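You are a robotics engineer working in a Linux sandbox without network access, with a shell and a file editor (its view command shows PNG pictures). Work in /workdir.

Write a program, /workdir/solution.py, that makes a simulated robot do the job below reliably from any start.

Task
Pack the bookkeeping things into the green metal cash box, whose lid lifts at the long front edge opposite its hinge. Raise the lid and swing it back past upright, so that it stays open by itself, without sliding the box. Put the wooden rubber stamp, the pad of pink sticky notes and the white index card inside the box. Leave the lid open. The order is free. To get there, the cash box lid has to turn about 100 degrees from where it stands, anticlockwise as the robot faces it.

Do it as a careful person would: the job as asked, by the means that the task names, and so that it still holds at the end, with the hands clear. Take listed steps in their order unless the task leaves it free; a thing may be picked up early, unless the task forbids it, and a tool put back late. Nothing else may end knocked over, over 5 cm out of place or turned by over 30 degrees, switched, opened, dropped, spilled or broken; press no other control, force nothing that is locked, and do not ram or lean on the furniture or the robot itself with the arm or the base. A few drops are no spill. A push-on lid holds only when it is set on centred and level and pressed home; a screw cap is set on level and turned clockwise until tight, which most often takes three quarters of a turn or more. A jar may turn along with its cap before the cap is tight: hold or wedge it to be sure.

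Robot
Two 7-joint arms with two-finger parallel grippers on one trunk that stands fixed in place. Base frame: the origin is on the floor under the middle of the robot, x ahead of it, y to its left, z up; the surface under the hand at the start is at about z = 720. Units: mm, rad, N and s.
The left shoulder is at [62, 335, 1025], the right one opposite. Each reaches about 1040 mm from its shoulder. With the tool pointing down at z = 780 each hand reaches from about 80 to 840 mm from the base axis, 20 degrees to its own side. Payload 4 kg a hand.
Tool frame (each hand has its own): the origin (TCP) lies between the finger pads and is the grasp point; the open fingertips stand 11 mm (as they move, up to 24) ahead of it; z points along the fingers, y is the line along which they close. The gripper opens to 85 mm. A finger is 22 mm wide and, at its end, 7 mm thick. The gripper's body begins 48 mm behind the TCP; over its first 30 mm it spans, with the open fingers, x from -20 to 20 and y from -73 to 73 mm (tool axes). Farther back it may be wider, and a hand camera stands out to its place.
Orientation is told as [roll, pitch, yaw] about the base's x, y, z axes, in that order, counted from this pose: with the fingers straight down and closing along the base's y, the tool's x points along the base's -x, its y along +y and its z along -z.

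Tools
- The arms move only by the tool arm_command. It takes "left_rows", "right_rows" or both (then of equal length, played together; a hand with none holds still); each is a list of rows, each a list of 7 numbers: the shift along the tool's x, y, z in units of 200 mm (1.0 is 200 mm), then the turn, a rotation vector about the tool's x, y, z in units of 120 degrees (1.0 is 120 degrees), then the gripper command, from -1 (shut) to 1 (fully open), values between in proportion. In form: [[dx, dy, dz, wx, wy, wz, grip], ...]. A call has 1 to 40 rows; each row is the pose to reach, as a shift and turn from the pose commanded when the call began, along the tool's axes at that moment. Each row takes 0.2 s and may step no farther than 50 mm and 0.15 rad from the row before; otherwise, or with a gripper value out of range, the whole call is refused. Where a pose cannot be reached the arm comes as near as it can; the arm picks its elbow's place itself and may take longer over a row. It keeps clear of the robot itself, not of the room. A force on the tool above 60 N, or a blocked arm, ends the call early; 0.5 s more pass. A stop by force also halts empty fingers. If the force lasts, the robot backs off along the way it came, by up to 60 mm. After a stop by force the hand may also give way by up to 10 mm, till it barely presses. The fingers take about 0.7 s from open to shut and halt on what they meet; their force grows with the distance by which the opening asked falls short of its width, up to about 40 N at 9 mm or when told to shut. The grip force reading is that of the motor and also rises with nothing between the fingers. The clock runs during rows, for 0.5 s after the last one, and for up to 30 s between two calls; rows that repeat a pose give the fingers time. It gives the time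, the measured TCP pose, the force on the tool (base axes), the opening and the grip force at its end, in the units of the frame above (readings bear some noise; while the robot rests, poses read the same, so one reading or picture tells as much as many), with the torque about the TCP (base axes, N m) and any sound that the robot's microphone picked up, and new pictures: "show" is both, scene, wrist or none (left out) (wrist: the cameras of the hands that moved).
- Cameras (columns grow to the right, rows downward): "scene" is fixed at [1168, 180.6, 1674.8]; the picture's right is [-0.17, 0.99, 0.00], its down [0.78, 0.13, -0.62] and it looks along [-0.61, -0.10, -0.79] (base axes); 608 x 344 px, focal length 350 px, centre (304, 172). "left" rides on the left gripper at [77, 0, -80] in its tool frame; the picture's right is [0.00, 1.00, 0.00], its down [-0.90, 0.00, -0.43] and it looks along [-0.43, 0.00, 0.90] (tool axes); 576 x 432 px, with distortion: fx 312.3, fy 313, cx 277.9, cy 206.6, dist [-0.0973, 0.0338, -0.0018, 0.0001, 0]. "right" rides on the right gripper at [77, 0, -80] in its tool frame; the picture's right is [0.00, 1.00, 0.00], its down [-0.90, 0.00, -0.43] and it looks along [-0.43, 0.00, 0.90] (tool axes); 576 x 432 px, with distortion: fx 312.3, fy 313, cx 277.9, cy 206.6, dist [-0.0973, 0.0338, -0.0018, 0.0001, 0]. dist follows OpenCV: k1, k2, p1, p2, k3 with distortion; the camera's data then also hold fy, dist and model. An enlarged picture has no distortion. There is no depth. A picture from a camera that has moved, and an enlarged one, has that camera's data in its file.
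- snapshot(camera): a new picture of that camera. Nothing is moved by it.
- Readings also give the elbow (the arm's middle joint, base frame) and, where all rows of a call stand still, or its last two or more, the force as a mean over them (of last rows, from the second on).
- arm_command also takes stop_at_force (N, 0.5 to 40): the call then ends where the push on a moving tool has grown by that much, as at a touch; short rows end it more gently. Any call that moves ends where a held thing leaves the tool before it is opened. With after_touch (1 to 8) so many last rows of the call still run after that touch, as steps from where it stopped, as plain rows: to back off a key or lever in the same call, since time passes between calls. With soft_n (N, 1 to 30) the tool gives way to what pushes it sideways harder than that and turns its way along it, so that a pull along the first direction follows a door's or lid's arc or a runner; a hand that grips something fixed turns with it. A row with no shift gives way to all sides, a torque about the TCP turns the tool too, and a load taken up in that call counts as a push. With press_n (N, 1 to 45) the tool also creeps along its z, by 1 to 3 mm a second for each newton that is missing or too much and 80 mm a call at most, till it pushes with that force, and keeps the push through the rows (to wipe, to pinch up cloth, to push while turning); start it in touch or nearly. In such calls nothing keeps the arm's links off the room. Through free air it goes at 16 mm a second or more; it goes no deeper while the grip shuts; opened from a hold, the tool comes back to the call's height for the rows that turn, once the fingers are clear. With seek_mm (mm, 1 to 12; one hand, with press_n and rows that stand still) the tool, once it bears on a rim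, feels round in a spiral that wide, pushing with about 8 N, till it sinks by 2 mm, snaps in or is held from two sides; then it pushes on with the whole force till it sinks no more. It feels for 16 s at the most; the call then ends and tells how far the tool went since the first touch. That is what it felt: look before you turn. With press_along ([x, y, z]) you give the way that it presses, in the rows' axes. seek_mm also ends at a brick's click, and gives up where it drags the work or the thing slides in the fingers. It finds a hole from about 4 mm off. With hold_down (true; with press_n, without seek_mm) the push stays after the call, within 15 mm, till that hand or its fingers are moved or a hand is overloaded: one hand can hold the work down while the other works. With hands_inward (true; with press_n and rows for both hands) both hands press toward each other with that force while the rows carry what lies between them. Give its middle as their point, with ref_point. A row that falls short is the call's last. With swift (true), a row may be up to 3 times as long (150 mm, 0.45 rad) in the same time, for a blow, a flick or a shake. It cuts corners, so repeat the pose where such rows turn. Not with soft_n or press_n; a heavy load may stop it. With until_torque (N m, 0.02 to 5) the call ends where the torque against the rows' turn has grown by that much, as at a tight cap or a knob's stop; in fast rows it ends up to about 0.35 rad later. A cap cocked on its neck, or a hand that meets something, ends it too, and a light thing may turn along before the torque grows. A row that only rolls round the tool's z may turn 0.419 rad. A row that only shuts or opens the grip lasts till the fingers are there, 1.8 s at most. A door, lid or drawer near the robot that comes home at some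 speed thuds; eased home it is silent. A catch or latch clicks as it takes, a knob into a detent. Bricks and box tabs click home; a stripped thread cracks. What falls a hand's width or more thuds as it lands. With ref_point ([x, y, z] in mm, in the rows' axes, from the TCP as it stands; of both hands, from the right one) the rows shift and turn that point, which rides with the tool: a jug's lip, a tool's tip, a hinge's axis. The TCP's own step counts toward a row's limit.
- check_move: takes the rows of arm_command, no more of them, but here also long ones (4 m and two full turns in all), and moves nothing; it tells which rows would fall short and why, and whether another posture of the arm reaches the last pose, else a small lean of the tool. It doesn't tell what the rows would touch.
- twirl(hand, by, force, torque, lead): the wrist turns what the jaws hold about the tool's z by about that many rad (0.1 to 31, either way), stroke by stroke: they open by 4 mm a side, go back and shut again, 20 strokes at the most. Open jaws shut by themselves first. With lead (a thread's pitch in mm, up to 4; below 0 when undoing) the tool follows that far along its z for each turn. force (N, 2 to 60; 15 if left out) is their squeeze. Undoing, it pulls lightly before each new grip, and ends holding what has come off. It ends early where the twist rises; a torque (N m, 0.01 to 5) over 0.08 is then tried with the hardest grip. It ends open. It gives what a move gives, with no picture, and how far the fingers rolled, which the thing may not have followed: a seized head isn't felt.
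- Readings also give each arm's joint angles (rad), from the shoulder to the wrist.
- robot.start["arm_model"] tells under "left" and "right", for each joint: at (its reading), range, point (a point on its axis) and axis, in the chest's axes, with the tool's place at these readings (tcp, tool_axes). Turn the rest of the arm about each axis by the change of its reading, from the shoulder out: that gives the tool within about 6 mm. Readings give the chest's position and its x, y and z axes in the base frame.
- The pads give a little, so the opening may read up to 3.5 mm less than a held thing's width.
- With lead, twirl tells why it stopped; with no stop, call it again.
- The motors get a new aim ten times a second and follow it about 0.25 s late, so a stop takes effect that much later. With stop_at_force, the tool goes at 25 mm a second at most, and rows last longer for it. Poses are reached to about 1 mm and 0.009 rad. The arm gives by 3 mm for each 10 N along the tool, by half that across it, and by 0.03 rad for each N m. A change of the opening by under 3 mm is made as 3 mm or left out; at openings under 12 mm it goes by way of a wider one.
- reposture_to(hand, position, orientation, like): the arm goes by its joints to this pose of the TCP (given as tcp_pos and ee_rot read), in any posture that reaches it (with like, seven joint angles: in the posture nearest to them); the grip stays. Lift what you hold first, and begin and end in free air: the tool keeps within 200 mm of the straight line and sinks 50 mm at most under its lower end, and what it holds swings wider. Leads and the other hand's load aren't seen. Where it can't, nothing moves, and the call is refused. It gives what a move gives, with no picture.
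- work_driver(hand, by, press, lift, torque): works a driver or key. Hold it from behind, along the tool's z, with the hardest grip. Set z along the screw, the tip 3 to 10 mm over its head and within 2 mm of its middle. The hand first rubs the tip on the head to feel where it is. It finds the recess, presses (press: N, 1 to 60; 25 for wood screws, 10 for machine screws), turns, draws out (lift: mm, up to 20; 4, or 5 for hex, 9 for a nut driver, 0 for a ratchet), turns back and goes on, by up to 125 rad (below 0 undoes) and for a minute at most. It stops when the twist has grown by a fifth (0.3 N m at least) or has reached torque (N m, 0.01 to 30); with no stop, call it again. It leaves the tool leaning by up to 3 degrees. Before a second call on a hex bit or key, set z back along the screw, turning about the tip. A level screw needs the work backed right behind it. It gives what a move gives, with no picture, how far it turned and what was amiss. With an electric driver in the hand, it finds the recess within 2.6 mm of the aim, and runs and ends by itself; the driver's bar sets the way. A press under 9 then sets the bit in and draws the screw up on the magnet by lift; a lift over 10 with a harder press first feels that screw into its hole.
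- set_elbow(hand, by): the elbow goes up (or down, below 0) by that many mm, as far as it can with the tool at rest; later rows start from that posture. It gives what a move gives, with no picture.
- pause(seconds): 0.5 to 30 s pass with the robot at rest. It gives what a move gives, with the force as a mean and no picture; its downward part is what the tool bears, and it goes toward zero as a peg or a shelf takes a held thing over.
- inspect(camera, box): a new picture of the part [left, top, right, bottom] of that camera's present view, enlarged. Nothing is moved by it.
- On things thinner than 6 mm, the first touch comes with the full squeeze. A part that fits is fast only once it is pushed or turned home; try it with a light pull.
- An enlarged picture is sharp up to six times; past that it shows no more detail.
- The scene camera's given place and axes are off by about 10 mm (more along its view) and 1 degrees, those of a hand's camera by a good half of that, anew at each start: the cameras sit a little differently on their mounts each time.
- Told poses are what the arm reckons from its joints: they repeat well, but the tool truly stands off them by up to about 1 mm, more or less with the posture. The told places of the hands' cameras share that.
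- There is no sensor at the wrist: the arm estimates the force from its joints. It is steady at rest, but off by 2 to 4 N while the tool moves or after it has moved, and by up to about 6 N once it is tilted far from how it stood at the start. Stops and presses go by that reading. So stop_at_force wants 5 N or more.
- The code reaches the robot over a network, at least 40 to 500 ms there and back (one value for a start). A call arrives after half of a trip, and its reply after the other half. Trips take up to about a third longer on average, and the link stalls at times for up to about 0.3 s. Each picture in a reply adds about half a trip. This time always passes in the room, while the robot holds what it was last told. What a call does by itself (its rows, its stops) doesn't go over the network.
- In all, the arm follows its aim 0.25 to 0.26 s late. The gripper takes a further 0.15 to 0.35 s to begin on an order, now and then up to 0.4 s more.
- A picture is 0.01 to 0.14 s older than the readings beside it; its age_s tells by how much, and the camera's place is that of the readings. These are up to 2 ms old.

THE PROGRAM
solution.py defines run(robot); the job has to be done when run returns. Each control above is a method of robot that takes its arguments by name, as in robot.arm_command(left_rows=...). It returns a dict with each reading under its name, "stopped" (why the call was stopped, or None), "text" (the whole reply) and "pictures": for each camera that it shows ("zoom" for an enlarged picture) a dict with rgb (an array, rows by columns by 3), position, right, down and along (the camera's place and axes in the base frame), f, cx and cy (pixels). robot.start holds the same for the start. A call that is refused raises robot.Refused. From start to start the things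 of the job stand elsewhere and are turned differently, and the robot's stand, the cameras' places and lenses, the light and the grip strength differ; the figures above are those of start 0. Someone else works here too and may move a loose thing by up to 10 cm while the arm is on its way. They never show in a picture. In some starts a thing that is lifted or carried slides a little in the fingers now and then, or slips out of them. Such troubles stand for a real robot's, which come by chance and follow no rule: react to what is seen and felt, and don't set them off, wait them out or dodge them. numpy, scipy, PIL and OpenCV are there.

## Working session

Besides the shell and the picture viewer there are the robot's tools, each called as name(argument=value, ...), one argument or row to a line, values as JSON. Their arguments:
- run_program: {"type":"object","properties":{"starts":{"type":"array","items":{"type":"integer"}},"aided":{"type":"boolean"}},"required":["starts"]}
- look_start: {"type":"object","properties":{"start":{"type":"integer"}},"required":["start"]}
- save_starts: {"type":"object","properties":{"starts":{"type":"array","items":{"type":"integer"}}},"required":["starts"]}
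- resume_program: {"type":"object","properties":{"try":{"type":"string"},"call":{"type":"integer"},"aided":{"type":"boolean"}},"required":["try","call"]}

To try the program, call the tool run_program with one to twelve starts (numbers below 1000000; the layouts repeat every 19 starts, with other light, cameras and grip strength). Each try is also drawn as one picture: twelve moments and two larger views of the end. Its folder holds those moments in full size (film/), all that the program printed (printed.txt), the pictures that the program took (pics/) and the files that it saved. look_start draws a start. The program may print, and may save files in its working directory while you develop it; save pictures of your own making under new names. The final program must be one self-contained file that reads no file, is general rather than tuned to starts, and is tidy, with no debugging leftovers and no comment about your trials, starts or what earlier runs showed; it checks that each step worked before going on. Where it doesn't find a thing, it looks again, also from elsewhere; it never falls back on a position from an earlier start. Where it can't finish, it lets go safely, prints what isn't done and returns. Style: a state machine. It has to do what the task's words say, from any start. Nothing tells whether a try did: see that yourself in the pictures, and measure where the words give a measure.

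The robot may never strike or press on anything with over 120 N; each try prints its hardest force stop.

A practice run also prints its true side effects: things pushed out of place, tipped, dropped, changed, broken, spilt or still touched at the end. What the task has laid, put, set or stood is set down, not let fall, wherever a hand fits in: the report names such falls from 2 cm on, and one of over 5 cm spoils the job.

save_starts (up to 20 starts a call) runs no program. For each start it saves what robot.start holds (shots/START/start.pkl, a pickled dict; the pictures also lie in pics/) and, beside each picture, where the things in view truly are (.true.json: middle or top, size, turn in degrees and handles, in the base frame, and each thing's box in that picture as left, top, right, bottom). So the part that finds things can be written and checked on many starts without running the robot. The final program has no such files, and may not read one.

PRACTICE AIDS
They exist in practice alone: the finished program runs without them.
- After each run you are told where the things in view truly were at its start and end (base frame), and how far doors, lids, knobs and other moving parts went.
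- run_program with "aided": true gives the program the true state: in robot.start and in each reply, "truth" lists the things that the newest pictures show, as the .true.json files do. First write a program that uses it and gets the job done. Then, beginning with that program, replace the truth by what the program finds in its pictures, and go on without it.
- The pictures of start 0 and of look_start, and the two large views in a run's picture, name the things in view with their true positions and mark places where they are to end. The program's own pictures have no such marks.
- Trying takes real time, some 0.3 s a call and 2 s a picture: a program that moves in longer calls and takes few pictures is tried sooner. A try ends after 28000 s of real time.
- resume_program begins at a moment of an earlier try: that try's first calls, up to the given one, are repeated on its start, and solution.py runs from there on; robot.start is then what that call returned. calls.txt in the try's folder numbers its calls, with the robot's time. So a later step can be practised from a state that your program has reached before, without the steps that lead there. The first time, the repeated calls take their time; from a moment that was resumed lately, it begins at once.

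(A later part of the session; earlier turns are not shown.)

```bash
cd /workdir && python3 -c "
import cv2,numpy as np
d='runs/055_start6007/pics/'
ims=[cv2.imread(d+n+'.png') for n in ('072_right','077_left','083_left','178_left','181_left','186_right')]
im=np.vstack([np.hstack(ims[:3]),np.hstack(ims[3:])])
cv2.imwrite('view/b.png',im)"; cat src/p3_arm.py
```

```text
# ---------------------------------------------------------------- moving

WRIST_BACK, WRIST_REACH = 310.0, (270.0, 720.0)
LOWEST_TWIST = {"left": radians(-250), "right": radians(-110)}
TOUCH_FORCE = 7


class Trouble(Exception):
    """A step did not go as planned."""


class Arm:
    """One arm with its gripper and its camera."""

    def __init__(self, robot, side):
        self.robot, self.side, self.reading = robot, side, robot.start
        self.shoulder = np.add(robot.start["chest position"], robot.start["arm_model"][side]["point"][1])
        self.asked_opening = OPEN
        self.mount_error = None

    def read(self, name):
        return self.reading[f"{self.side}_{name}"]

    @property
    def pose(self):
        return Pose(self.read("tcp_pos"), Rotation.from_euler("xyz", self.read("ee_rot")).as_matrix() @ FINGERS_DOWN)

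    def spare_reach(self, pose):
        distance = np.linalg.norm(pose.backed(WRIST_BACK).place - self.shoulder)
        return min(distance - WRIST_REACH[0], WRIST_REACH[1] - distance)

    def twist(self, pose):
        return swing_and_twist(pose.axes, LOWEST_TWIST[self.side])[1]

    def blend(self, start, goal, share):
        """A pose between two others, with the wrist turned the way round that it can go."""
        swings, twists = zip(*(swing_and_twist(pose.axes, LOWEST_TWIST[self.side]) for pose in (start, goal)))
        place, swing, twist = (a + (b - a) * share for a, b in ((start.place, goal.place), swings, twists))
        return Pose(place, turned(swing) @ attitude(twist))

    def line(self, start, goal, step=40.0):
        quarters = [self.blend(start, goal, share) for share in np.linspace(0, 1, 5)]
        turn = sum(map(angle_between, quarters, quarters[1:]))
        count = int(max(np.linalg.norm(goal.place - start.place) / step, turn / 0.12)) + 1
        return [self.blend(start, goal, k / count) for k in range(1, count + 1)]

    def row(self, pose, opening):
        move = self.pose.inverse() * pose
        return np.r_[move.place / 200, turn_of(move.axes) / radians(120), 2 * opening / OPEN - 1].tolist()

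    def reaches(self, poses):
        """Whether the robot expects the arm to get through poses from its present posture."""
        rows = np.array([self.row(pose, OPEN) for pose in poses[::-1][::len(poses) // 40 + 1][::-1]])
        for before, turn in zip(rows[:, 3:6], rows[1:, 3:6]):
            past_half_a_turn = np.linalg.norm(turn - before) > 1.5
            turn -= 3 * unit(turn) if past_half_a_turn else 0
        return "would fall short" not in self.robot.check_move(**{f"{self.side}_rows": rows.tolist()})["text"]

    def play(self, poses, openings=None, **options):
        """Runs through poses, a row each. Gives the reason if the arm stopped on the way."""
        waiting = list(zip(poses, itertools.repeat(self.asked_opening) if openings is None else openings))
        while waiting:
            rows = []
            for pose, opening in waiting[:40]:
                if rows and angle_between(self.pose, pose) > 2.6:
                    break
                rows.append(self.row(pose, opening))
                self.asked_opening = opening
            self.reading = self.robot.arm_command(**{f"{self.side}_rows": rows}, **options)
            if self.reading["stopped"]:
                return self.reading["stopped"]
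            waiting = waiting[len(rows):]
        return None

    def miss(self, goal):
        return max(np.linalg.norm(goal.place - self.pose.place), 150 * angle_between(self.pose, goal))

    def follow(self, poses, openings=None):
        """Moves through free air and makes sure of arriving."""
        stopped = self.play(poses, openings)
        if not stopped and 1.5 < self.miss(poses[-1]) < 25:
            stopped = self.play(self.line(self.pose, poses[-1]))
        if stopped:
            raise Trouble(stopped)
        if self.miss(poses[-1]) > 5:
            raise Trouble(f"the {self.side} arm fell short")

    def go(self, goal, step=40.0):
        self.follow(self.line(self.pose, goal, step))

    def feel(self, goal, step=4.0):
        """Creeps toward a pose. Tells whether something stopped the hand."""
        return bool(self.play(self.line(self.pose, goal, step), stop_at_force=TOUCH_FORCE))

    def open_to(self, opening):
        self.play([self.pose] * 3, [opening] * 3)

    def reposture(self, goal, posture):
        orientation = Rotation.from_matrix(goal.axes @ FINGERS_DOWN).as_euler("xyz")
        self.reading = self.robot.reposture_to(hand=self.side, position=goal.place.tolist(),
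                                               orientation=orientation.tolist(), like=list(posture))

    def unflip_shoulder(self):
        """Of the two shoulder postures that give a pose, takes the one with room to swing toward the box."""
        first, second, third, *others = self.read("joint angles")
        if abs(first) > np.pi / 2:
            self.reposture(self.pose, [wrapped(first + np.pi), -second, wrapped(third + np.pi), *others])

    def look(self):
        """A view from the hand. Until it has worked, the camera is first trued up on the open fingers."""
        picture = self.robot.snapshot(camera=self.side)["pictures"][self.side]
        opening = self.read("opening")
        if self.mount_error is None and opening > OPEN - 1:
            self.mount_error = fit_mount(picture, opening)
        return View(picture, np.zeros(6) if self.mount_error is None else self.mount_error, opening)


# ---------------------------------------------------------------- keeping clear

WALL_BLOCKS = [corners((side * 76, side * 84), (-125, 125), (0, BOX_RIM)) for side in (-1, 1)] \
    + [corners((-84, 84), (side * 117, side * 125), (0, BOX_RIM)) for side in (-1, 1)]
LID_BLOCKS = [corners((-91, 84), (-125, 125), (54, 83)), corners((-6, 6), (-52, 52), (83, 100))]
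LID_STAYS = radians(92)
# A way's margins: to what stands on the table, over the table, within the reach, and inside the table's edge.
WANTED_MARGINS, LEAST_MARGINS, MARGIN_COSTS = (13, 8, 0, 60), (4, 3, -15, 10), (40, 100, 40, 8)


def ranked(options):
    """Those of (cost, choice) that are possible, the cheapest first."""
    return sorted((option for option in options if option[0] < np.inf), key=lambda option: option[0])


def hand_balls(opening):
    """The hand and its wrist as balls in the tool frame: rows of x, y, z and radius."""
    tip, half = fingertip(opening), opening / 2
    finger = [(x, half + 3.5, tip - back, 4) for x in (-7, 0, 7) for back in (4, 12)] \
        + [(x, half + 7, tip - back, 7) for x in (-5, 5) for back in (21, 32)] \
        + [(0, half + 16, tip - 52, 17), (0, half / 2 + 35, tip - 72, 19), (0, 54, -88, 20)]
    body = [(0, 0, -90, 40), (-33, 0, -100, 22), (82, 0, -90, 33), (55, 25, -190, 28), (55, -25, -190, 28)] \
        + [(0, 0, z, 47) for z in range(-130, -320, -45)]
    return np.vstack([finger, np.multiply(finger, (1, -1, 1, 1)), body])


def thing_balls(name, pose):
    """Points all over a thing at a pose, as balls without a size."""
    points = np.vstack([corners(*(np.linspace(low, high, 2 + int((high - low) / 12))
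                                  for low, high in zip(part.min(0), part.max(0)))) for part in SHAPES[name]])
    return np.c_[pose.out(points), np.zeros(len(points))]


def middle_of(name, pose):
    points = np.vstack(SHAPES[name])
    return pose.out((points.min(0) + points.max(0)) / 2)


@dataclass
class Scene:
    """What has been seen of the box, the table's edge and the things."""
    box: Pose = None
    lid_angle: float = 0.0
    edge: Pose = None
    things: dict = field(default_factory=dict)

    def without(self, name):
        return replace(self, things={other: pose for other, pose in self.things.items() if other != name})

    def in_box(self, point):
        return self.lid_angle > LID_STAYS and bool((np.abs(self.box.into(point)[:2]) < BOX_HALF - 12).all())

    def ground(self, point):
        """The height at which things rest at a place."""
        return TABLE + BOX_FLOOR * self.in_box(point)

    def holds(self, name):
        """Whether a thing was last seen in the box."""
        return name in self.things and self.in_box(middle_of(name, self.things[name]))

    def room(self, balls, poses=(Pose((0, 0, 0), np.eye(3)),)):
        """The least gap between balls, carried through poses, and whatever stands on the table."""
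        blocks = [(pose, part) for name, pose in self.things.items() if name != CARD for part in SHAPES[name]]
        if self.box is not None:
            blocks += [(self.box, part) for part in WALL_BLOCKS]
            blocks += [(lid_pose(self.box, self.lid_angle), part) for part in LID_BLOCKS]
        centres = np.stack([pose.out(balls[:, :3]) for pose in poses])
        least = np.inf
        for pose, part in blocks:
            local = pose.into(centres)
            gaps = np.maximum(part.min(0) - local, local - part.max(0))
            distances = np.linalg.norm(np.maximum(gaps, 0), axis=-1) + np.minimum(gaps.max(-1), 0)
            least = min(least, (distances - balls[:, 3]).min())
        return least

    def inside_edge(self, points):
        return -self.edge.into(points)[..., 0]

    def ways(self, start, goal):
        """(cost, places, shares of the hand's turn) of ways between two places.

        A way is straight, or hops over a wall and comes down right behind it, or runs level and round the lid's
        left end. On a level way the hand turns all along, or at one of the corners.
        """
        yield 0, [start, goal], [0, 1]
        for lift, share in itertools.product(range(10, 70, 5), np.arange(0.4, 1, 0.05)):
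            top = max(start[2], goal[2]) + lift
            hop = [start, at_height(start, top), at_height(start + share * (goal - start), top), goal]
            yield 5 * lift - 40 * (1 - share), hop, [0, 0, 1, 1]
        bends = [[]]
        if self.box is not None:
            for aside, behind in itertools.product((195, 215, 240, 270), (215, 270)):
                front, back = self.box.out([(20, aside, 0), (behind, aside, 0)])
                bends += [[back], [back, front], [front, back]]
            bends += [[self.box.out((x, y, 0))] for x in (-30, 20) for y in (140, 195, 240)]
        lifts = [*range(0, 330, 20), *np.arange(-40, -abs(start[2] - goal[2]) - 40, -40)]
        for lift, spots in itertools.product(lifts, bends):
            places = [at_height(place, max(start[2], goal[2]) + lift) for place in (start, *spots, goal)]
            covered = np.r_[0, np.cumsum(np.linalg.norm(np.diff(places, axis=0), axis=1) + 1)]
            cost = covered[-1] - np.linalg.norm(level(goal - start)) + (5 * lift if lift >= 0 else 300 - lift)
            yield cost, [start, *places, goal], [0, *covered / covered[-1], 1]
            for corner in range(1, len(places) + 1):
                yield (cost + 40, [start, *places[:corner], *places[corner - 1:], goal],
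                       [0] * (corner + 1) + [1] * (len(places) - corner + 2))

    def free_ways(self, arm, goal, balls, load):
        """Row poses of the ways to a goal that are free, within reach, and keep a load over the table.

        The cheapest comes first. No margin is asked for that the two ends do not have.
        """
        def margins(poses):
            lowest = min((pose.out(balls[:, :3])[:, 2] - balls[:, 3]).min() for pose in poses)
            inside = 100 if load is None else self.inside_edge(np.array([pose.out(load) for pose in poses])).min()
            return np.array([self.room(balls, poses), lowest - TABLE, min(map(arm.spare_reach, poses)), inside])

        def along(chain, step):
            return [pose for leg in zip(chain, chain[1:]) for pose in arm.line(*leg, step)]

        start, waiting = arm.pose, []
        wanted, least = np.minimum([WANTED_MARGINS, LEAST_MARGINS], margins([start, goal]) - 3)
        axes_at = cache(lambda share: arm.blend(start, goal, share).axes)
        for cost, places, shares in sorted(self.ways(start.place, goal.place), key=lambda way: way[0]):
            chain = [Pose(place, axes_at(share)) for place, share in zip(places, shares)]
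            if all((margins(poses) >= least).all() for poses in (chain, along(chain, 100))):
                found = margins(along(chain, 12))
                if (found >= least).all():
                    waiting = ranked([*waiting, (cost + np.maximum(wanted - found, 0) @ MARGIN_COSTS, chain)])
            while waiting and waiting[0][0] <= cost:
                yield along(waiting.pop(0)[1], 30)
        yield from (along(chain, 30) for _, chain in waiting)

    def route(self, arm, goal, balls, load=None):
        """A free way that the arm can follow. The load is a point in the tool frame."""
        for poses in itertools.islice(self.free_ways(arm, goal, balls, load), 0, 300, 15):
            if arm.reaches(poses):
                return poses
        raise Trouble(f"there is no free way for the {arm.side} hand")
```

View /workdir/view/b.png

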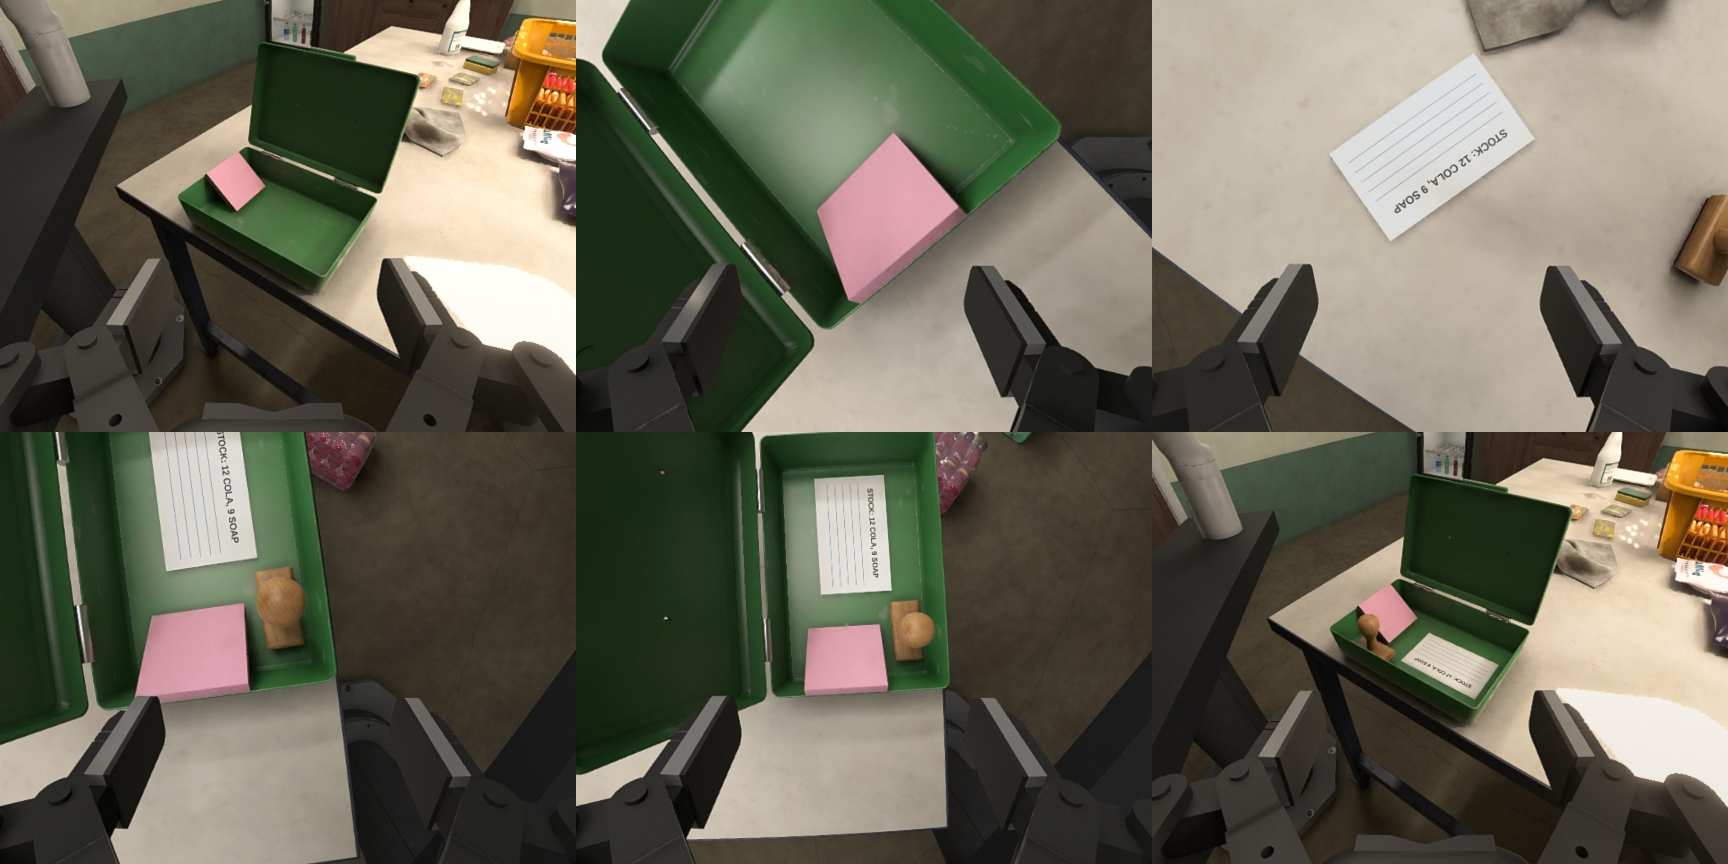

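run_program(
  starts=[7012,7013,7014,7015,7016,7017,7018,7019,7020,7021,7022,7023],
  aided=false,
)

```text
start 7012: the program ran to its end; ended at 281 s after 155 calls; force stops 0; side effects: none; picture: runs/056_start7012/film.png
truly, at the start (base frame, mm): cash box lid middle [483.0, -224.0, 796.0], turned to -0.0 degrees (shut 0.0, open 105.0); rubber stamp middle [594.0, -33.0, 759.0], turned -6.0 degrees; sticky notes middle [491.0, 153.0, 725.0], turned 39.0 degrees; index card middle [636.0, 152.0, 721.0], turned -52.0 degrees; cash box middle [484.0, -223.0, 746.0], turned -45.0 degrees
truly, at the end (base frame, mm): cash box lid middle [576.0, -131.0, 854.0], turned to 105.0 degrees (shut 0.0, open 105.0); rubber stamp middle [408.0, -203.0, 763.0], turned -45.0 degrees; cash box top [484.0, -223.0, 724.0], turned -45.0 degrees; sticky notes middle [487.0, -195.0, 729.0], turned -45.0 degrees; index card middle [508.0, -250.0, 733.0], turned -43.0 degrees; cash box middle [484.0, -223.0, 746.0], turned -45.0 degrees
truly, parts that move: cash box lid turns from 0 (shut) to 105 (open) degrees: -0 at the start, -0 to 105 on the way, 105 at the end
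The lid is open and all three things are in the box.

start 7013: the program ran to its end; ended at 341 s after 236 calls; force stops 0; side effects: none; picture: runs/056_start7013/film.png
truly, at the start (base frame, mm): cash box lid middle [518.0, -260.0, 796.0], turned to -0.0 degrees (shut 0.0, open 105.0); rubber stamp middle [572.0, -101.0, 759.0], turned -137.0 degrees; sticky notes middle [572.0, 150.0, 725.0], turned -73.0 degrees; index card middle [712.0, 271.0, 721.0], turned -43.0 degrees; cash box middle [520.0, -258.0, 746.0], turned -45.0 degrees
truly, at the end (base frame, mm): cash box lid middle [612.0, -166.0, 854.0], turned to 105.0 degrees (shut 0.0, open 105.0); rubber stamp middle [434.0, -243.0, 763.0], turned 135.0 degrees; cash box top [520.0, -258.0, 724.0], turned -45.0 degrees; sticky notes middle [505.0, -229.0, 729.0], turned 45.0 degrees; index card middle [551.0, -289.0, 731.0], turned -45.0 degrees; cash box middle [520.0, -258.0, 746.0], turned -45.0 degrees
truly, parts that move: cash box lid turns from 0 (shut) to 105 (open) degrees: -0 at the start, -0 to 105 on the way, 105 at the end
set_down: the left arm fell short
The lid is open and all three things are in the box.

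start 7014: the program ran to its end; ended at 270 s after 156 calls; force stops 0; side effects: none; picture: runs/056_start7014/film.png
truly, at the start (base frame, mm): cash box lid middle [518.0, -189.0, 796.0], turned to -0.0 degrees (shut 0.0, open 105.0); rubber stamp middle [648.0, 11.0, 759.0], turned -39.0 degrees; sticky notes middle [421.0, 64.0, 725.0], turned 20.0 degrees; index card middle [751.0, 205.0, 721.0], turned 115.0 degrees; cash box middle [520.0, -187.0, 746.0], turned -45.0 degrees
truly, at the end (base frame, mm): cash box lid middle [612.0, -96.0, 854.0], turned to 105.0 degrees (shut 0.0, open 105.0); rubber stamp middle [440.0, -167.0, 763.0], turned -45.0 degrees; cash box top [520.0, -187.0, 724.0], turned -45.0 degrees; sticky notes middle [520.0, -160.0, 729.0], turned -45.0 degrees; index card middle [548.0, -214.0, 732.0], turned 136.0 degrees; cash box middle [520.0, -187.0, 746.0], turned -45.0 degrees
truly, parts that move: cash box lid turns from 0 (shut) to 105 (open) degrees: -0 at the start, -0 to 105 on the way, 105 at the end
The lid is open and all three things are in the box.

start 7015: the program ran to its end; ended at 317 s after 169 calls; force stops 0; side effects: none; picture: runs/056_start7015/film.png
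truly, at the start (base frame, mm): cash box lid middle [553.0, -154.0, 796.0], turned to -0.0 degrees (shut 0.0, open 105.0); rubber stamp middle [712.0, 234.0, 759.0], turned -169.0 degrees; sticky notes middle [549.0, 141.0, 725.0], turned 33.0 degrees; index card middle [841.0, 306.0, 721.0], turned -110.0 degrees; cash box middle [555.0, -152.0, 746.0], turned -45.0 degrees
truly, at the end (base frame, mm): cash box lid middle [647.0, -60.0, 854.0], turned to 105.0 degrees (shut 0.0, open 105.0); rubber stamp middle [473.0, -135.0, 763.0], turned 135.0 degrees; cash box top [555.0, -152.0, 724.0], turned -45.0 degrees; sticky notes middle [555.0, -124.0, 729.0], turned -135.0 degrees; index card middle [607.0, -197.0, 725.0], turned -136.0 degrees; cash box middle [555.0, -152.0, 746.0], turned -45.0 degrees
truly, parts that move: cash box lid turns from 0 (shut) to 105 (open) degrees: -0 at the start, -0 to 105 on the way, 105 at the end
The lid is open and all three things are in the box.

start 7016: the program ran to its end; ended at 424 s after 261 calls; force stops 0; side effects: none; picture: runs/056_start7016/film.png
truly, at the start (base frame, mm): cash box lid middle [518.0, -189.0, 796.0], turned to -0.0 degrees (shut 0.0, open 105.0); rubber stamp middle [567.0, 228.0, 759.0], turned -156.0 degrees; sticky notes middle [546.0, 7.0, 725.0], turned -95.0 degrees; index card middle [747.0, 331.0, 721.0], turned 102.0 degrees; cash box middle [520.0, -187.0, 746.0], turned -45.0 degrees
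truly, at the end (base frame, mm): cash box lid middle [612.0, -95.0, 854.0], turned to 105.0 degrees (shut 0.0, open 105.0); rubber stamp middle [436.0, -168.0, 763.0], turned 138.0 degrees; cash box top [520.0, -187.0, 724.0], turned -45.0 degrees; sticky notes middle [520.0, -155.0, 729.0], turned 45.0 degrees; index card middle [554.0, -210.0, 732.0], turned 141.0 degrees; cash box middle [520.0, -187.0, 746.0], turned -45.0 degrees
truly, parts that move: cash box lid turns from 0 (shut) to 105 (open) degrees: -0 at the start, -0 to 105 on the way, 105 at the end
set_down: stopped in row 28 (left hand): the held thing left the tool; the commanded pose is now the measured one
pinch_card: the fingers missed the card
The lid is open and all three things are in the box.

start 7017: the program ran to its end; ended at 279 s after 179 calls; force stops 0; side effects: none; picture: runs/056_start7017/film.png
truly, at the start (base frame, mm): cash box lid middle [553.0, -224.0, 796.0], turned to -0.0 degrees (shut 0.0, open 105.0); rubber stamp middle [713.0, 42.0, 759.0], turned -161.0 degrees; sticky notes middle [590.0, 184.0, 725.0], turned -171.0 degrees; index card middle [738.0, 298.0, 721.0], turned 64.0 degrees
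truly, at the end (base frame, mm): cash box lid middle [647.0, -131.0, 854.0], turned to 105.0 degrees (shut 0.0, open 105.0); rubber stamp middle [476.0, -201.0, 763.0], turned 134.0 degrees; cash box top [555.0, -223.0, 724.0], turned -45.0 degrees; sticky notes middle [547.0, -186.0, 729.0], turned 45.0 degrees; index card middle [598.0, -271.0, 725.0], turned 46.0 degrees; cash box middle [555.0, -223.0, 746.0], turned -45.0 degrees
truly, parts that move: cash box lid turns from 0 (shut) to 105 (open) degrees: -0 at the start, -0 to 105 on the way, 105 at the end
The lid is open and all three things are in the box.

start 7018: the program ran to its end; ended at 373 s after 232 calls; force stops 0; side effects: none; picture: runs/056_start7018/film.png
truly, at the start (base frame, mm): cash box lid middle [483.0, -224.0, 796.0], turned to -0.0 degrees (shut 0.0, open 105.0); rubber stamp middle [705.0, 115.0, 759.0], turned 29.0 degrees; sticky notes middle [468.0, 82.0, 725.0], turned -114.0 degrees; index card middle [610.0, 253.0, 721.0], turned -110.0 degrees; cash box middle [484.0, -223.0, 746.0], turned -45.0 degrees
truly, at the end (base frame, mm): cash box lid middle [576.0, -131.0, 854.0], turned to 105.0 degrees (shut 0.0, open 105.0); rubber stamp middle [400.0, -210.0, 763.0], turned -43.0 degrees; cash box top [484.0, -223.0, 724.0], turned -45.0 degrees; sticky notes middle [486.0, -195.0, 729.0], turned 45.0 degrees; index card middle [517.0, -257.0, 731.0], turned -118.0 degrees; cash box middle [484.0, -223.0, 746.0], turned -45.0 degrees
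truly, parts that move: cash box lid turns from 0 (shut) to 105 (open) degrees: -0 at the start, -0 to 105 on the way, 105 at the end
lay_card: stopped in row 10 (left hand): the held thing left the tool; the commanded pose is now the measured one
The lid is open and all three things are in the box.

start 7019: the program ran to its end; ended at 260 s after 154 calls; force stops 0; side effects: none; picture: runs/056_start7019/film.png
truly, at the start (base frame, mm): cash box lid middle [518.0, -189.0, 796.0], turned to -0.0 degrees (shut 0.0, open 105.0); rubber stamp middle [658.0, 146.0, 759.0], turned -120.0 degrees; sticky notes middle [561.0, 194.0, 725.0], turned 113.0 degrees; index card middle [763.0, 353.0, 721.0], turned -150.0 degrees; cash box middle [520.0, -187.0, 746.0], turned -45.0 degrees
truly, at the end (base frame, mm): cash box lid middle [612.0, -95.0, 854.0], turned to 105.0 degrees (shut 0.0, open 105.0); rubber stamp middle [443.0, -166.0, 763.0], turned -45.0 degrees; cash box top [520.0, -187.0, 724.0], turned -45.0 degrees; sticky notes middle [523.0, -157.0, 729.0], turned -45.0 degrees; index card middle [563.0, -233.0, 725.0], turned -136.0 degrees; cash box middle [520.0, -187.0, 746.0], turned -45.0 degrees
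truly, parts that move: cash box lid turns from 0 (shut) to 105 (open) degrees: -0 at the start, -0 to 105 on the way, 105 at the end
The lid is open and all three things are in the box.

start 7020: the program ran to its end; ended at 261 s after 158 calls; force stops 0; side effects: none; picture: runs/056_start7020/film.png
truly, at the start (base frame, mm): cash box lid middle [518.0, -189.0, 796.0], turned to -0.0 degrees (shut 0.0, open 105.0); rubber stamp middle [647.0, 61.0, 759.0], turned 34.0 degrees; sticky notes middle [348.0, 1.0, 725.0], turned -117.0 degrees; index card middle [728.0, 334.0, 721.0], turned -111.0 degrees; cash box middle [520.0, -187.0, 746.0], turned -45.0 degrees
truly, at the end (base frame, mm): cash box lid middle [612.0, -96.0, 854.0], turned to 105.0 degrees (shut 0.0, open 105.0); rubber stamp middle [435.0, -172.0, 763.0], turned -45.0 degrees; cash box top [520.0, -188.0, 724.0], turned -45.0 degrees; sticky notes middle [518.0, -159.0, 729.0], turned -135.0 degrees; index card middle [567.0, -236.0, 725.0], turned -137.0 degrees; cash box middle [520.0, -188.0, 746.0], turned -45.0 degrees
truly, parts that move: cash box lid turns from 0 (shut) to 105 (open) degrees: -0 at the start, -0 to 105 on the way, 105 at the end
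The lid is open and all three things are in the box.

start 7021: the program ran to its end; ended at 339 s after 206 calls; force stops 0; side effects: none; picture: runs/056_start7021/film.png
truly, at the start (base frame, mm): cash box lid middle [518.0, -189.0, 796.0], turned to -0.0 degrees (shut 0.0, open 105.0); rubber stamp middle [630.0, 12.0, 759.0], turned 143.0 degrees; sticky notes middle [637.0, 169.0, 725.0], turned 61.0 degrees; index card middle [704.0, 329.0, 721.0], turned 38.0 degrees; cash box middle [520.0, -187.0, 746.0], turned -45.0 degrees
truly, at the end (base frame, mm): cash box lid middle [612.0, -96.0, 854.0], turned to 105.0 degrees (shut 0.0, open 105.0); rubber stamp middle [433.0, -172.0, 763.0], turned 135.0 degrees; cash box top [520.0, -187.0, 724.0], turned -45.0 degrees; sticky notes middle [517.0, -159.0, 729.0], turned -45.0 degrees; index card middle [565.0, -239.0, 725.0], turned 46.0 degrees; cash box middle [520.0, -187.0, 746.0], turned -45.0 degrees
truly, parts that move: cash box lid turns from 0 (shut) to 105 (open) degrees: -0 at the start, -0 to 105 on the way, 105 at the end
grasp: the sticky-note pad is not where it was
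The lid is open and all three things are in the box.

start 7022: the program ran to its end; ended at 321 s after 187 calls; force stops 0; side effects: none; picture: runs/056_start7022/film.png
truly, at the start (base frame, mm): cash box lid middle [518.0, -189.0, 796.0], turned to -0.0 degrees (shut 0.0, open 105.0); rubber stamp middle [564.0, -46.0, 759.0], turned 78.0 degrees; sticky notes middle [414.0, 23.0, 725.0], turned 106.0 degrees; index card middle [647.0, 228.0, 721.0], turned -153.0 degrees; cash box middle [520.0, -187.0, 746.0], turned -45.0 degrees
truly, at the end (base frame, mm): cash box lid middle [612.0, -96.0, 854.0], turned to 105.0 degrees (shut 0.0, open 105.0); rubber stamp middle [434.0, -171.0, 763.0], turned 135.0 degrees; cash box top [520.0, -188.0, 724.0], turned -45.0 degrees; sticky notes middle [519.0, -158.0, 729.0], turned 45.0 degrees; index card middle [568.0, -240.0, 725.0], turned -132.0 degrees; cash box middle [520.0, -188.0, 746.0], turned -45.0 degrees
truly, parts that move: cash box lid turns from 0 (shut) to 105 (open) degrees: -0 at the start, -0 to 105 on the way, 105 at the end
The lid is open and all three things are in the box.

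start 7023: the program ran to its end; ended at 304 s after 184 calls; force stops 0; side effects: none; picture: runs/056_start7023/film.png
truly, at the start (base frame, mm): cash box lid middle [483.0, -224.0, 796.0], turned to -0.0 degrees (shut 0.0, open 105.0); rubber stamp middle [575.0, -5.0, 759.0], turned 18.0 degrees; sticky notes middle [453.0, 34.0, 725.0], turned 92.0 degrees; index card middle [718.0, 226.0, 721.0], turned 97.0 degrees
truly, at the end (base frame, mm): cash box lid middle [576.0, -131.0, 854.0], turned to 105.0 degrees (shut 0.0, open 105.0); rubber stamp middle [534.0, -274.0, 744.0], turned 45.0 degrees; cash box top [484.0, -223.0, 724.0], turned -45.0 degrees; sticky notes middle [483.0, -195.0, 729.0], turned 135.0 degrees; index card middle [504.0, -256.0, 732.0], turned 138.0 degrees; cash box middle [484.0, -223.0, 746.0], turned -45.0 degrees
truly, parts that move: cash box lid turns from 0 (shut) to 105 (open) degrees: -0 at the start, -0 to 105 on the way, 105 at the end
set_down: stopped in row 9 (left hand): the held thing left the tool; the commanded pose is now the measured one
The lid is open and all three things are in the box.
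```

```bash
cd /workdir && python3 -c "
import cv2,numpy as np
ims=[]
for s in range(7012,7024):
    im=cv2.imread(f'runs/056_start{s}/film.png')[600:1000,693:1226].copy()
    cv2.putText(im,str(s),(5,25),0,0.8,(255,255,255),2); ims.append(im)
im=np.vstack([np.hstack(ims[i:i+4]) for i in (0,4,8)])
cv2.imwrite('view/b.png',cv2.resize(im,None,fx=0.9,fy=0.9,interpolation=cv2.INTER_AREA))"
```

```text
(no output)
```

View /workdir/view/b.png

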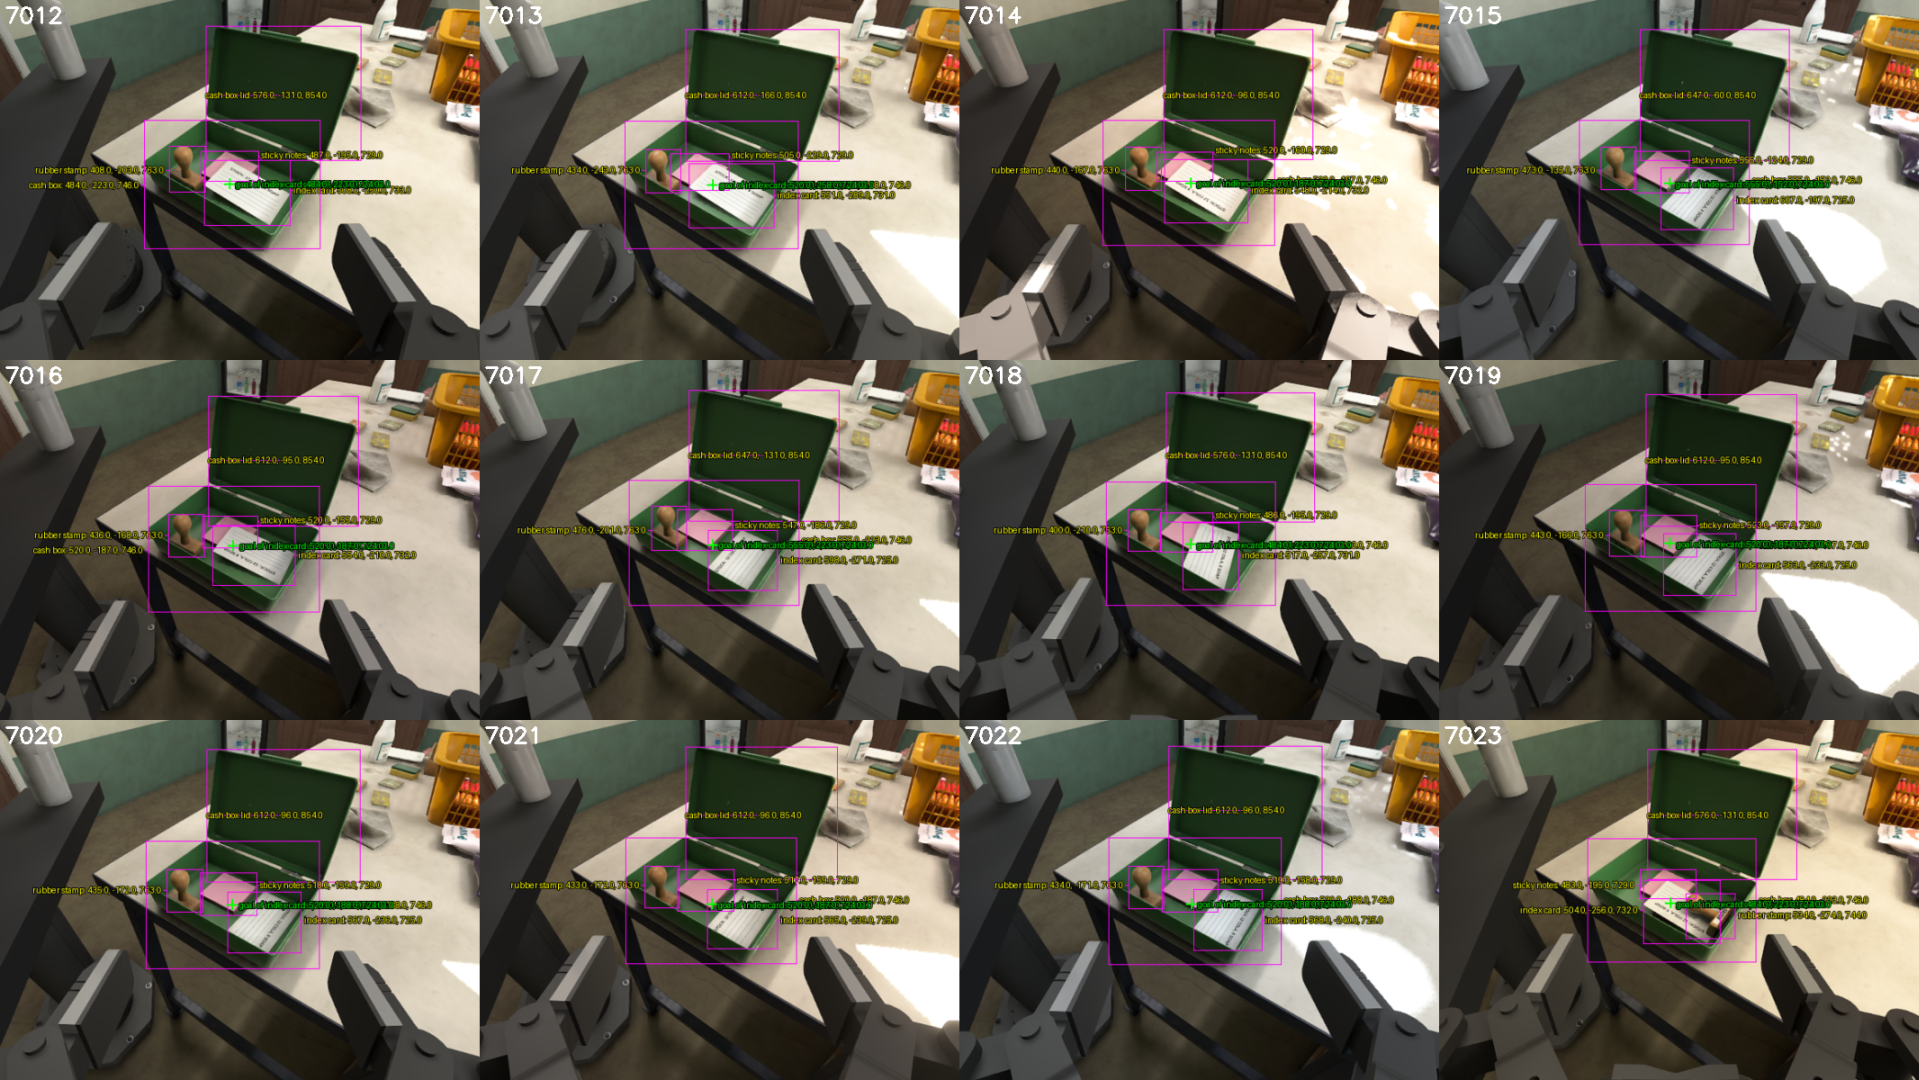

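run_program(
  starts=[8031,8032,8033,8034,8035,8036,8037,8038,8039,8040,8041,8042],
  aided=false,
)

```text
start 8031: the program ran to its end; ended at 315 s after 163 calls; force stops 0; side effects: none; picture: runs/057_start8031/film.png
truly, at the start (base frame, mm): cash box lid middle [518.0, -189.0, 796.0], turned to -0.0 degrees (shut 0.0, open 105.0); rubber stamp middle [597.0, 167.0, 759.0], turned 125.0 degrees; sticky notes middle [535.0, 82.0, 725.0], turned -60.0 degrees; index card middle [725.0, 401.0, 721.0], turned 47.0 degrees; cash box middle [520.0, -187.0, 746.0], turned -45.0 degrees
truly, at the end (base frame, mm): cash box lid middle [612.0, -96.0, 854.0], turned to 105.0 degrees (shut 0.0, open 105.0); rubber stamp middle [435.0, -172.0, 763.0], turned 135.0 degrees; cash box top [520.0, -188.0, 724.0], turned -45.0 degrees; sticky notes middle [519.0, -160.0, 729.0], turned 136.0 degrees; index card middle [569.0, -236.0, 725.0], turned 44.0 degrees; cash box middle [520.0, -188.0, 746.0], turned -45.0 degrees
truly, parts that move: cash box lid turns from 0 (shut) to 105 (open) degrees: -0 at the start, -0 to 105 on the way, 105 at the end
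grasp: the sticky-note pad is not where it was
The lid is open and all three things are in the box.

start 8032: the program ran to its end; ended at 330 s after 255 calls; force stops 0; side effects: none; picture: runs/057_start8032/film.png
truly, at the start (base frame, mm): cash box lid middle [483.0, -224.0, 796.0], turned to -0.0 degrees (shut 0.0, open 105.0); rubber stamp middle [557.0, 201.0, 759.0], turned -130.0 degrees; sticky notes middle [578.0, -4.0, 725.0], turned -18.0 degrees; index card middle [726.0, 355.0, 721.0], turned -172.0 degrees
truly, at the end (base frame, mm): cash box lid middle [576.0, -131.0, 854.0], turned to 105.0 degrees (shut 0.0, open 105.0); rubber stamp middle [398.0, -207.0, 763.0], turned -45.0 degrees; cash box top [484.0, -223.0, 724.0], turned -45.0 degrees; sticky notes middle [486.0, -192.0, 729.0], turned -135.0 degrees; index card middle [518.0, -263.0, 730.0], turned -142.0 degrees; cash box middle [484.0, -223.0, 746.0], turned -45.0 degrees
truly, parts that move: cash box lid turns from 0 (shut) to 105 (open) degrees: -0 at the start, -0 to 105 on the way, 105 at the end
grasp: the sticky-note pad is not where it was
lay_card: there is no free way for the left hand
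recover: there is no free way for the left hand
The lid is open and all three things are in the box.

start 8033: the program ran to its end; ended at 377 s after 192 calls; force stops 0; side effects: none; picture: runs/057_start8033/film.png
truly, at the start (base frame, mm): cash box lid middle [553.0, -154.0, 796.0], turned to -0.0 degrees (shut 0.0, open 105.0); rubber stamp middle [457.0, 37.0, 759.0], turned -104.0 degrees; sticky notes middle [565.0, 220.0, 725.0], turned -93.0 degrees; index card middle [776.0, 235.0, 721.0], turned -17.0 degrees
truly, at the end (base frame, mm): cash box lid middle [647.0, -60.0, 854.0], turned to 105.0 degrees (shut 0.0, open 105.0); rubber stamp middle [478.0, -115.0, 763.0], turned -135.0 degrees; cash box top [555.0, -152.0, 724.0], turned -45.0 degrees; sticky notes middle [555.0, -123.0, 729.0], turned 135.0 degrees; index card middle [584.0, -180.0, 732.0], turned -47.0 degrees; cash box middle [555.0, -152.0, 746.0], turned -45.0 degrees
truly, parts that move: cash box lid turns from 0 (shut) to 105 (open) degrees: -0 at the start, -0 to 105 on the way, 105 at the end
pinch_card: the fingers missed the card
The lid is open and all three things are in the box.

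start 8034: the program ran to its end; ended at 366 s after 215 calls; force stops 0; side effects: none; picture: runs/057_start8034/film.png
truly, at the start (base frame, mm): cash box lid middle [483.0, -224.0, 796.0], turned to -0.0 degrees (shut 0.0, open 105.0); rubber stamp middle [535.0, -47.0, 759.0], turned -173.0 degrees; sticky notes middle [577.0, 71.0, 725.0], turned 58.0 degrees; index card middle [728.0, 315.0, 721.0], turned -82.0 degrees; cash box middle [484.0, -223.0, 746.0], turned -45.0 degrees
truly, at the end (base frame, mm): cash box lid middle [576.0, -131.0, 854.0], turned to 105.0 degrees (shut 0.0, open 105.0); rubber stamp middle [405.0, -200.0, 763.0], turned 136.0 degrees; cash box top [484.0, -223.0, 724.0], turned -45.0 degrees; sticky notes middle [482.0, -194.0, 729.0], turned -45.0 degrees; index card middle [509.0, -252.0, 732.0], turned -42.0 degrees; cash box middle [484.0, -223.0, 746.0], turned -45.0 degrees
truly, parts that move: cash box lid turns from 0 (shut) to 105 (open) degrees: -0 at the start, -0 to 105 on the way, 105 at the end
set_down: stopped in row 3 (left hand): the held thing left the tool; the commanded pose is now the measured one
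The lid is open and all three things are in the box.

start 8035: the program ran to its end; ended at 389 s after 272 calls; force stops 0; side effects: none; picture: runs/057_start8035/film.png
truly, at the start (base frame, mm): cash box lid middle [589.0, -189.0, 796.0], turned to -0.0 degrees (shut 0.0, open 105.0); rubber stamp middle [687.0, 30.0, 759.0], turned -134.0 degrees; sticky notes middle [527.0, 44.0, 725.0], turned -130.0 degrees; index card middle [750.0, 277.0, 721.0], turned 9.0 degrees
truly, at the end (base frame, mm): cash box lid middle [682.0, -96.0, 854.0], turned to 105.0 degrees (shut 0.0, open 105.0); rubber stamp middle [507.0, -173.0, 763.0], turned -49.0 degrees; cash box top [590.0, -187.0, 724.0], turned -45.0 degrees; sticky notes middle [577.0, -145.0, 729.0], turned -135.0 degrees; index card middle [634.0, -233.0, 725.0], turned 42.0 degrees; cash box middle [590.0, -187.0, 746.0], turned -45.0 degrees
truly, parts that move: cash box lid turns from 0 (shut) to 105 (open) degrees: -0 at the start, -0 to 105 on the way, 105 at the end
set_down: stopped in row 20 (left hand): the held thing left the tool; the commanded pose is now the measured one
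set_down: stopped in row 23 (left hand): the held thing left the tool; the commanded pose is now the measured one
The lid is open and all three things are in the box.

start 8036: the program ran to its end; ended at 396 s after 250 calls; force stops 0; side effects: none; picture: runs/057_start8036/film.png
truly, at the start (base frame, mm): cash box lid middle [518.0, -189.0, 796.0], turned to -0.0 degrees (shut 0.0, open 105.0); rubber stamp middle [607.0, 30.0, 759.0], turned -99.0 degrees; sticky notes middle [448.0, 37.0, 725.0], turned -44.0 degrees; index card middle [745.0, 218.0, 721.0], turned -28.0 degrees
truly, at the end (base frame, mm): cash box lid middle [612.0, -95.0, 854.0], turned to 105.0 degrees (shut 0.0, open 105.0); rubber stamp middle [433.0, -173.0, 763.0], turned -45.0 degrees; cash box top [520.0, -187.0, 724.0], turned -45.0 degrees; sticky notes middle [519.0, -157.0, 729.0], turned 135.0 degrees; index card middle [545.0, -220.0, 732.0], turned -44.0 degrees; cash box middle [520.0, -187.0, 746.0], turned -45.0 degrees
truly, parts that move: cash box lid turns from 0 (shut) to 105 (open) degrees: -0 at the start, -0 to 105 on the way, 105 at the end
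set_down: stopped in row 6 (left hand): the held thing left the tool; the commanded pose is now the measured one
set_down: stopped in row 33 (left hand): the held thing left the tool; the commanded pose is now the measured one
The lid is open and all three things are in the box.

start 8037: the program ran to its end; ended at 481 s after 249 calls; force stops 0; side effects: none; picture: runs/057_start8037/film.png
truly, at the start (base frame, mm): cash box lid middle [518.0, -189.0, 796.0], turned to -0.0 degrees (shut 0.0, open 105.0); rubber stamp middle [726.0, 149.0, 759.0], turned -41.0 degrees; sticky notes middle [483.0, 151.0, 725.0], turned -131.0 degrees; index card middle [846.0, 315.0, 721.0], turned 91.0 degrees; cash box middle [520.0, -187.0, 746.0], turned -45.0 degrees
truly, at the end (base frame, mm): cash box lid middle [612.0, -96.0, 854.0], turned to 105.0 degrees (shut 0.0, open 105.0); rubber stamp middle [441.0, -164.0, 763.0], turned -44.0 degrees; cash box top [520.0, -187.0, 724.0], turned -45.0 degrees; sticky notes middle [520.0, -156.0, 729.0], turned 45.0 degrees; index card middle [552.0, -221.0, 732.0], turned 137.0 degrees; cash box middle [520.0, -187.0, 746.0], turned -45.0 degrees
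truly, parts that move: cash box lid turns from 0 (shut) to 105 (open) degrees: -0 at the start, -0 to 105 on the way, 105 at the end
grasp: the sticky-note pad is not where it was
lay_card: stopped in row 12 (left hand): the held thing left the tool; the commanded pose is now the measured one
The lid is open and all three things are in the box.

start 8038: the program ran to its end; ended at 281 s after 154 calls; force stops 0; side effects: none; picture: runs/057_start8038/film.png
truly, at the start (base frame, mm): cash box lid middle [483.0, -224.0, 796.0], turned to -0.0 degrees (shut 0.0, open 105.0); rubber stamp middle [594.0, -33.0, 759.0], turned -6.0 degrees; sticky notes middle [491.0, 153.0, 725.0], turned 39.0 degrees; index card middle [636.0, 152.0, 721.0], turned -52.0 degrees
truly, at the end (base frame, mm): cash box lid middle [576.0, -131.0, 854.0], turned to 105.0 degrees (shut 0.0, open 105.0); rubber stamp middle [407.0, -200.0, 763.0], turned -46.0 degrees; cash box top [484.0, -223.0, 724.0], turned -45.0 degrees; sticky notes middle [485.0, -194.0, 729.0], turned -45.0 degrees; index card middle [508.0, -251.0, 733.0], turned -43.0 degrees; cash box middle [484.0, -223.0, 746.0], turned -45.0 degrees
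truly, parts that move: cash box lid turns from 0 (shut) to 105 (open) degrees: -0 at the start, -0 to 105 on the way, 105 at the end
The lid is open and all three things are in the box.

start 8039: the program ran to its end; ended at 273 s after 182 calls; force stops 0; side effects: none; picture: runs/057_start8039/film.png
truly, at the start (base frame, mm): cash box lid middle [518.0, -260.0, 796.0], turned to -0.0 degrees (shut 0.0, open 105.0); rubber stamp middle [572.0, -101.0, 759.0], turned -137.0 degrees; sticky notes middle [572.0, 150.0, 725.0], turned -73.0 degrees; index card middle [712.0, 271.0, 721.0], turned -43.0 degrees
truly, at the end (base frame, mm): cash box lid middle [612.0, -166.0, 854.0], turned to 105.0 degrees (shut 0.0, open 105.0); rubber stamp middle [434.0, -241.0, 763.0], turned 135.0 degrees; cash box top [520.0, -258.0, 724.0], turned -45.0 degrees; sticky notes middle [505.0, -227.0, 729.0], turned 135.0 degrees; index card middle [544.0, -287.0, 731.0], turned -45.0 degrees; cash box middle [520.0, -258.0, 746.0], turned -45.0 degrees
truly, parts that move: cash box lid turns from 0 (shut) to 105 (open) degrees: -0 at the start, -0 to 105 on the way, 105 at the end
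The lid is open and all three things are in the box.

start 8040: the program ran to its end; ended at 278 s after 166 calls; force stops 0; side effects: none; picture: runs/057_start8040/film.png
truly, at the start (base frame, mm): cash box lid middle [518.0, -189.0, 796.0], turned to -0.0 degrees (shut 0.0, open 105.0); rubber stamp middle [648.0, 11.0, 759.0], turned -39.0 degrees; sticky notes middle [421.0, 64.0, 725.0], turned 20.0 degrees; index card middle [751.0, 205.0, 721.0], turned 115.0 degrees; cash box middle [520.0, -187.0, 746.0], turned -45.0 degrees
truly, at the end (base frame, mm): cash box lid middle [612.0, -96.0, 854.0], turned to 105.0 degrees (shut 0.0, open 105.0); rubber stamp middle [435.0, -173.0, 763.0], turned -46.0 degrees; cash box top [520.0, -187.0, 724.0], turned -45.0 degrees; sticky notes middle [521.0, -158.0, 729.0], turned -45.0 degrees; index card middle [547.0, -215.0, 732.0], turned 135.0 degrees; cash box middle [520.0, -187.0, 746.0], turned -45.0 degrees
truly, parts that move: cash box lid turns from 0 (shut) to 105 (open) degrees: -0 at the start, -0 to 105 on the way, 105 at the end
The lid is open and all three things are in the box.

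start 8041: the program ran to its end; ended at 329 s after 166 calls; force stops 0; side effects: none; picture: runs/057_start8041/film.png
truly, at the start (base frame, mm): cash box lid middle [553.0, -154.0, 796.0], turned to -0.0 degrees (shut 0.0, open 105.0); rubber stamp middle [712.0, 234.0, 759.0], turned -169.0 degrees; sticky notes middle [549.0, 141.0, 725.0], turned 33.0 degrees; index card middle [841.0, 306.0, 721.0], turned -110.0 degrees; cash box middle [555.0, -152.0, 746.0], turned -45.0 degrees
truly, at the end (base frame, mm): cash box lid middle [647.0, -60.0, 854.0], turned to 105.0 degrees (shut 0.0, open 105.0); rubber stamp middle [477.0, -130.0, 763.0], turned 136.0 degrees; cash box top [555.0, -152.0, 724.0], turned -45.0 degrees; sticky notes middle [554.0, -123.0, 729.0], turned -135.0 degrees; index card middle [604.0, -195.0, 725.0], turned -136.0 degrees; cash box middle [555.0, -152.0, 746.0], turned -45.0 degrees
truly, parts that move: cash box lid turns from 0 (shut) to 105 (open) degrees: -0 at the start, -0 to 105 on the way, 105 at the end
The lid is open and all three things are in the box.

start 8042: the program ran to its end; ended at 290 s after 184 calls; force stops 0; side effects: none; picture: runs/057_start8042/film.png
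truly, at the start (base frame, mm): cash box lid middle [518.0, -189.0, 796.0], turned to -0.0 degrees (shut 0.0, open 105.0); rubber stamp middle [567.0, 228.0, 759.0], turned -156.0 degrees; sticky notes middle [546.0, 7.0, 725.0], turned -95.0 degrees; index card middle [747.0, 331.0, 721.0], turned 102.0 degrees
truly, at the end (base frame, mm): cash box lid middle [612.0, -96.0, 854.0], turned to 105.0 degrees (shut 0.0, open 105.0); rubber stamp middle [432.0, -171.0, 763.0], turned 138.0 degrees; cash box top [520.0, -187.0, 724.0], turned -45.0 degrees; sticky notes middle [518.0, -157.0, 729.0], turned 135.0 degrees; index card middle [545.0, -217.0, 732.0], turned 137.0 degrees; cash box middle [520.0, -187.0, 746.0], turned -45.0 degrees
truly, parts that move: cash box lid turns from 0 (shut) to 105 (open) degrees: -0 at the start, -0 to 105 on the way, 105 at the end
The lid is open and all three things are in the box.
```

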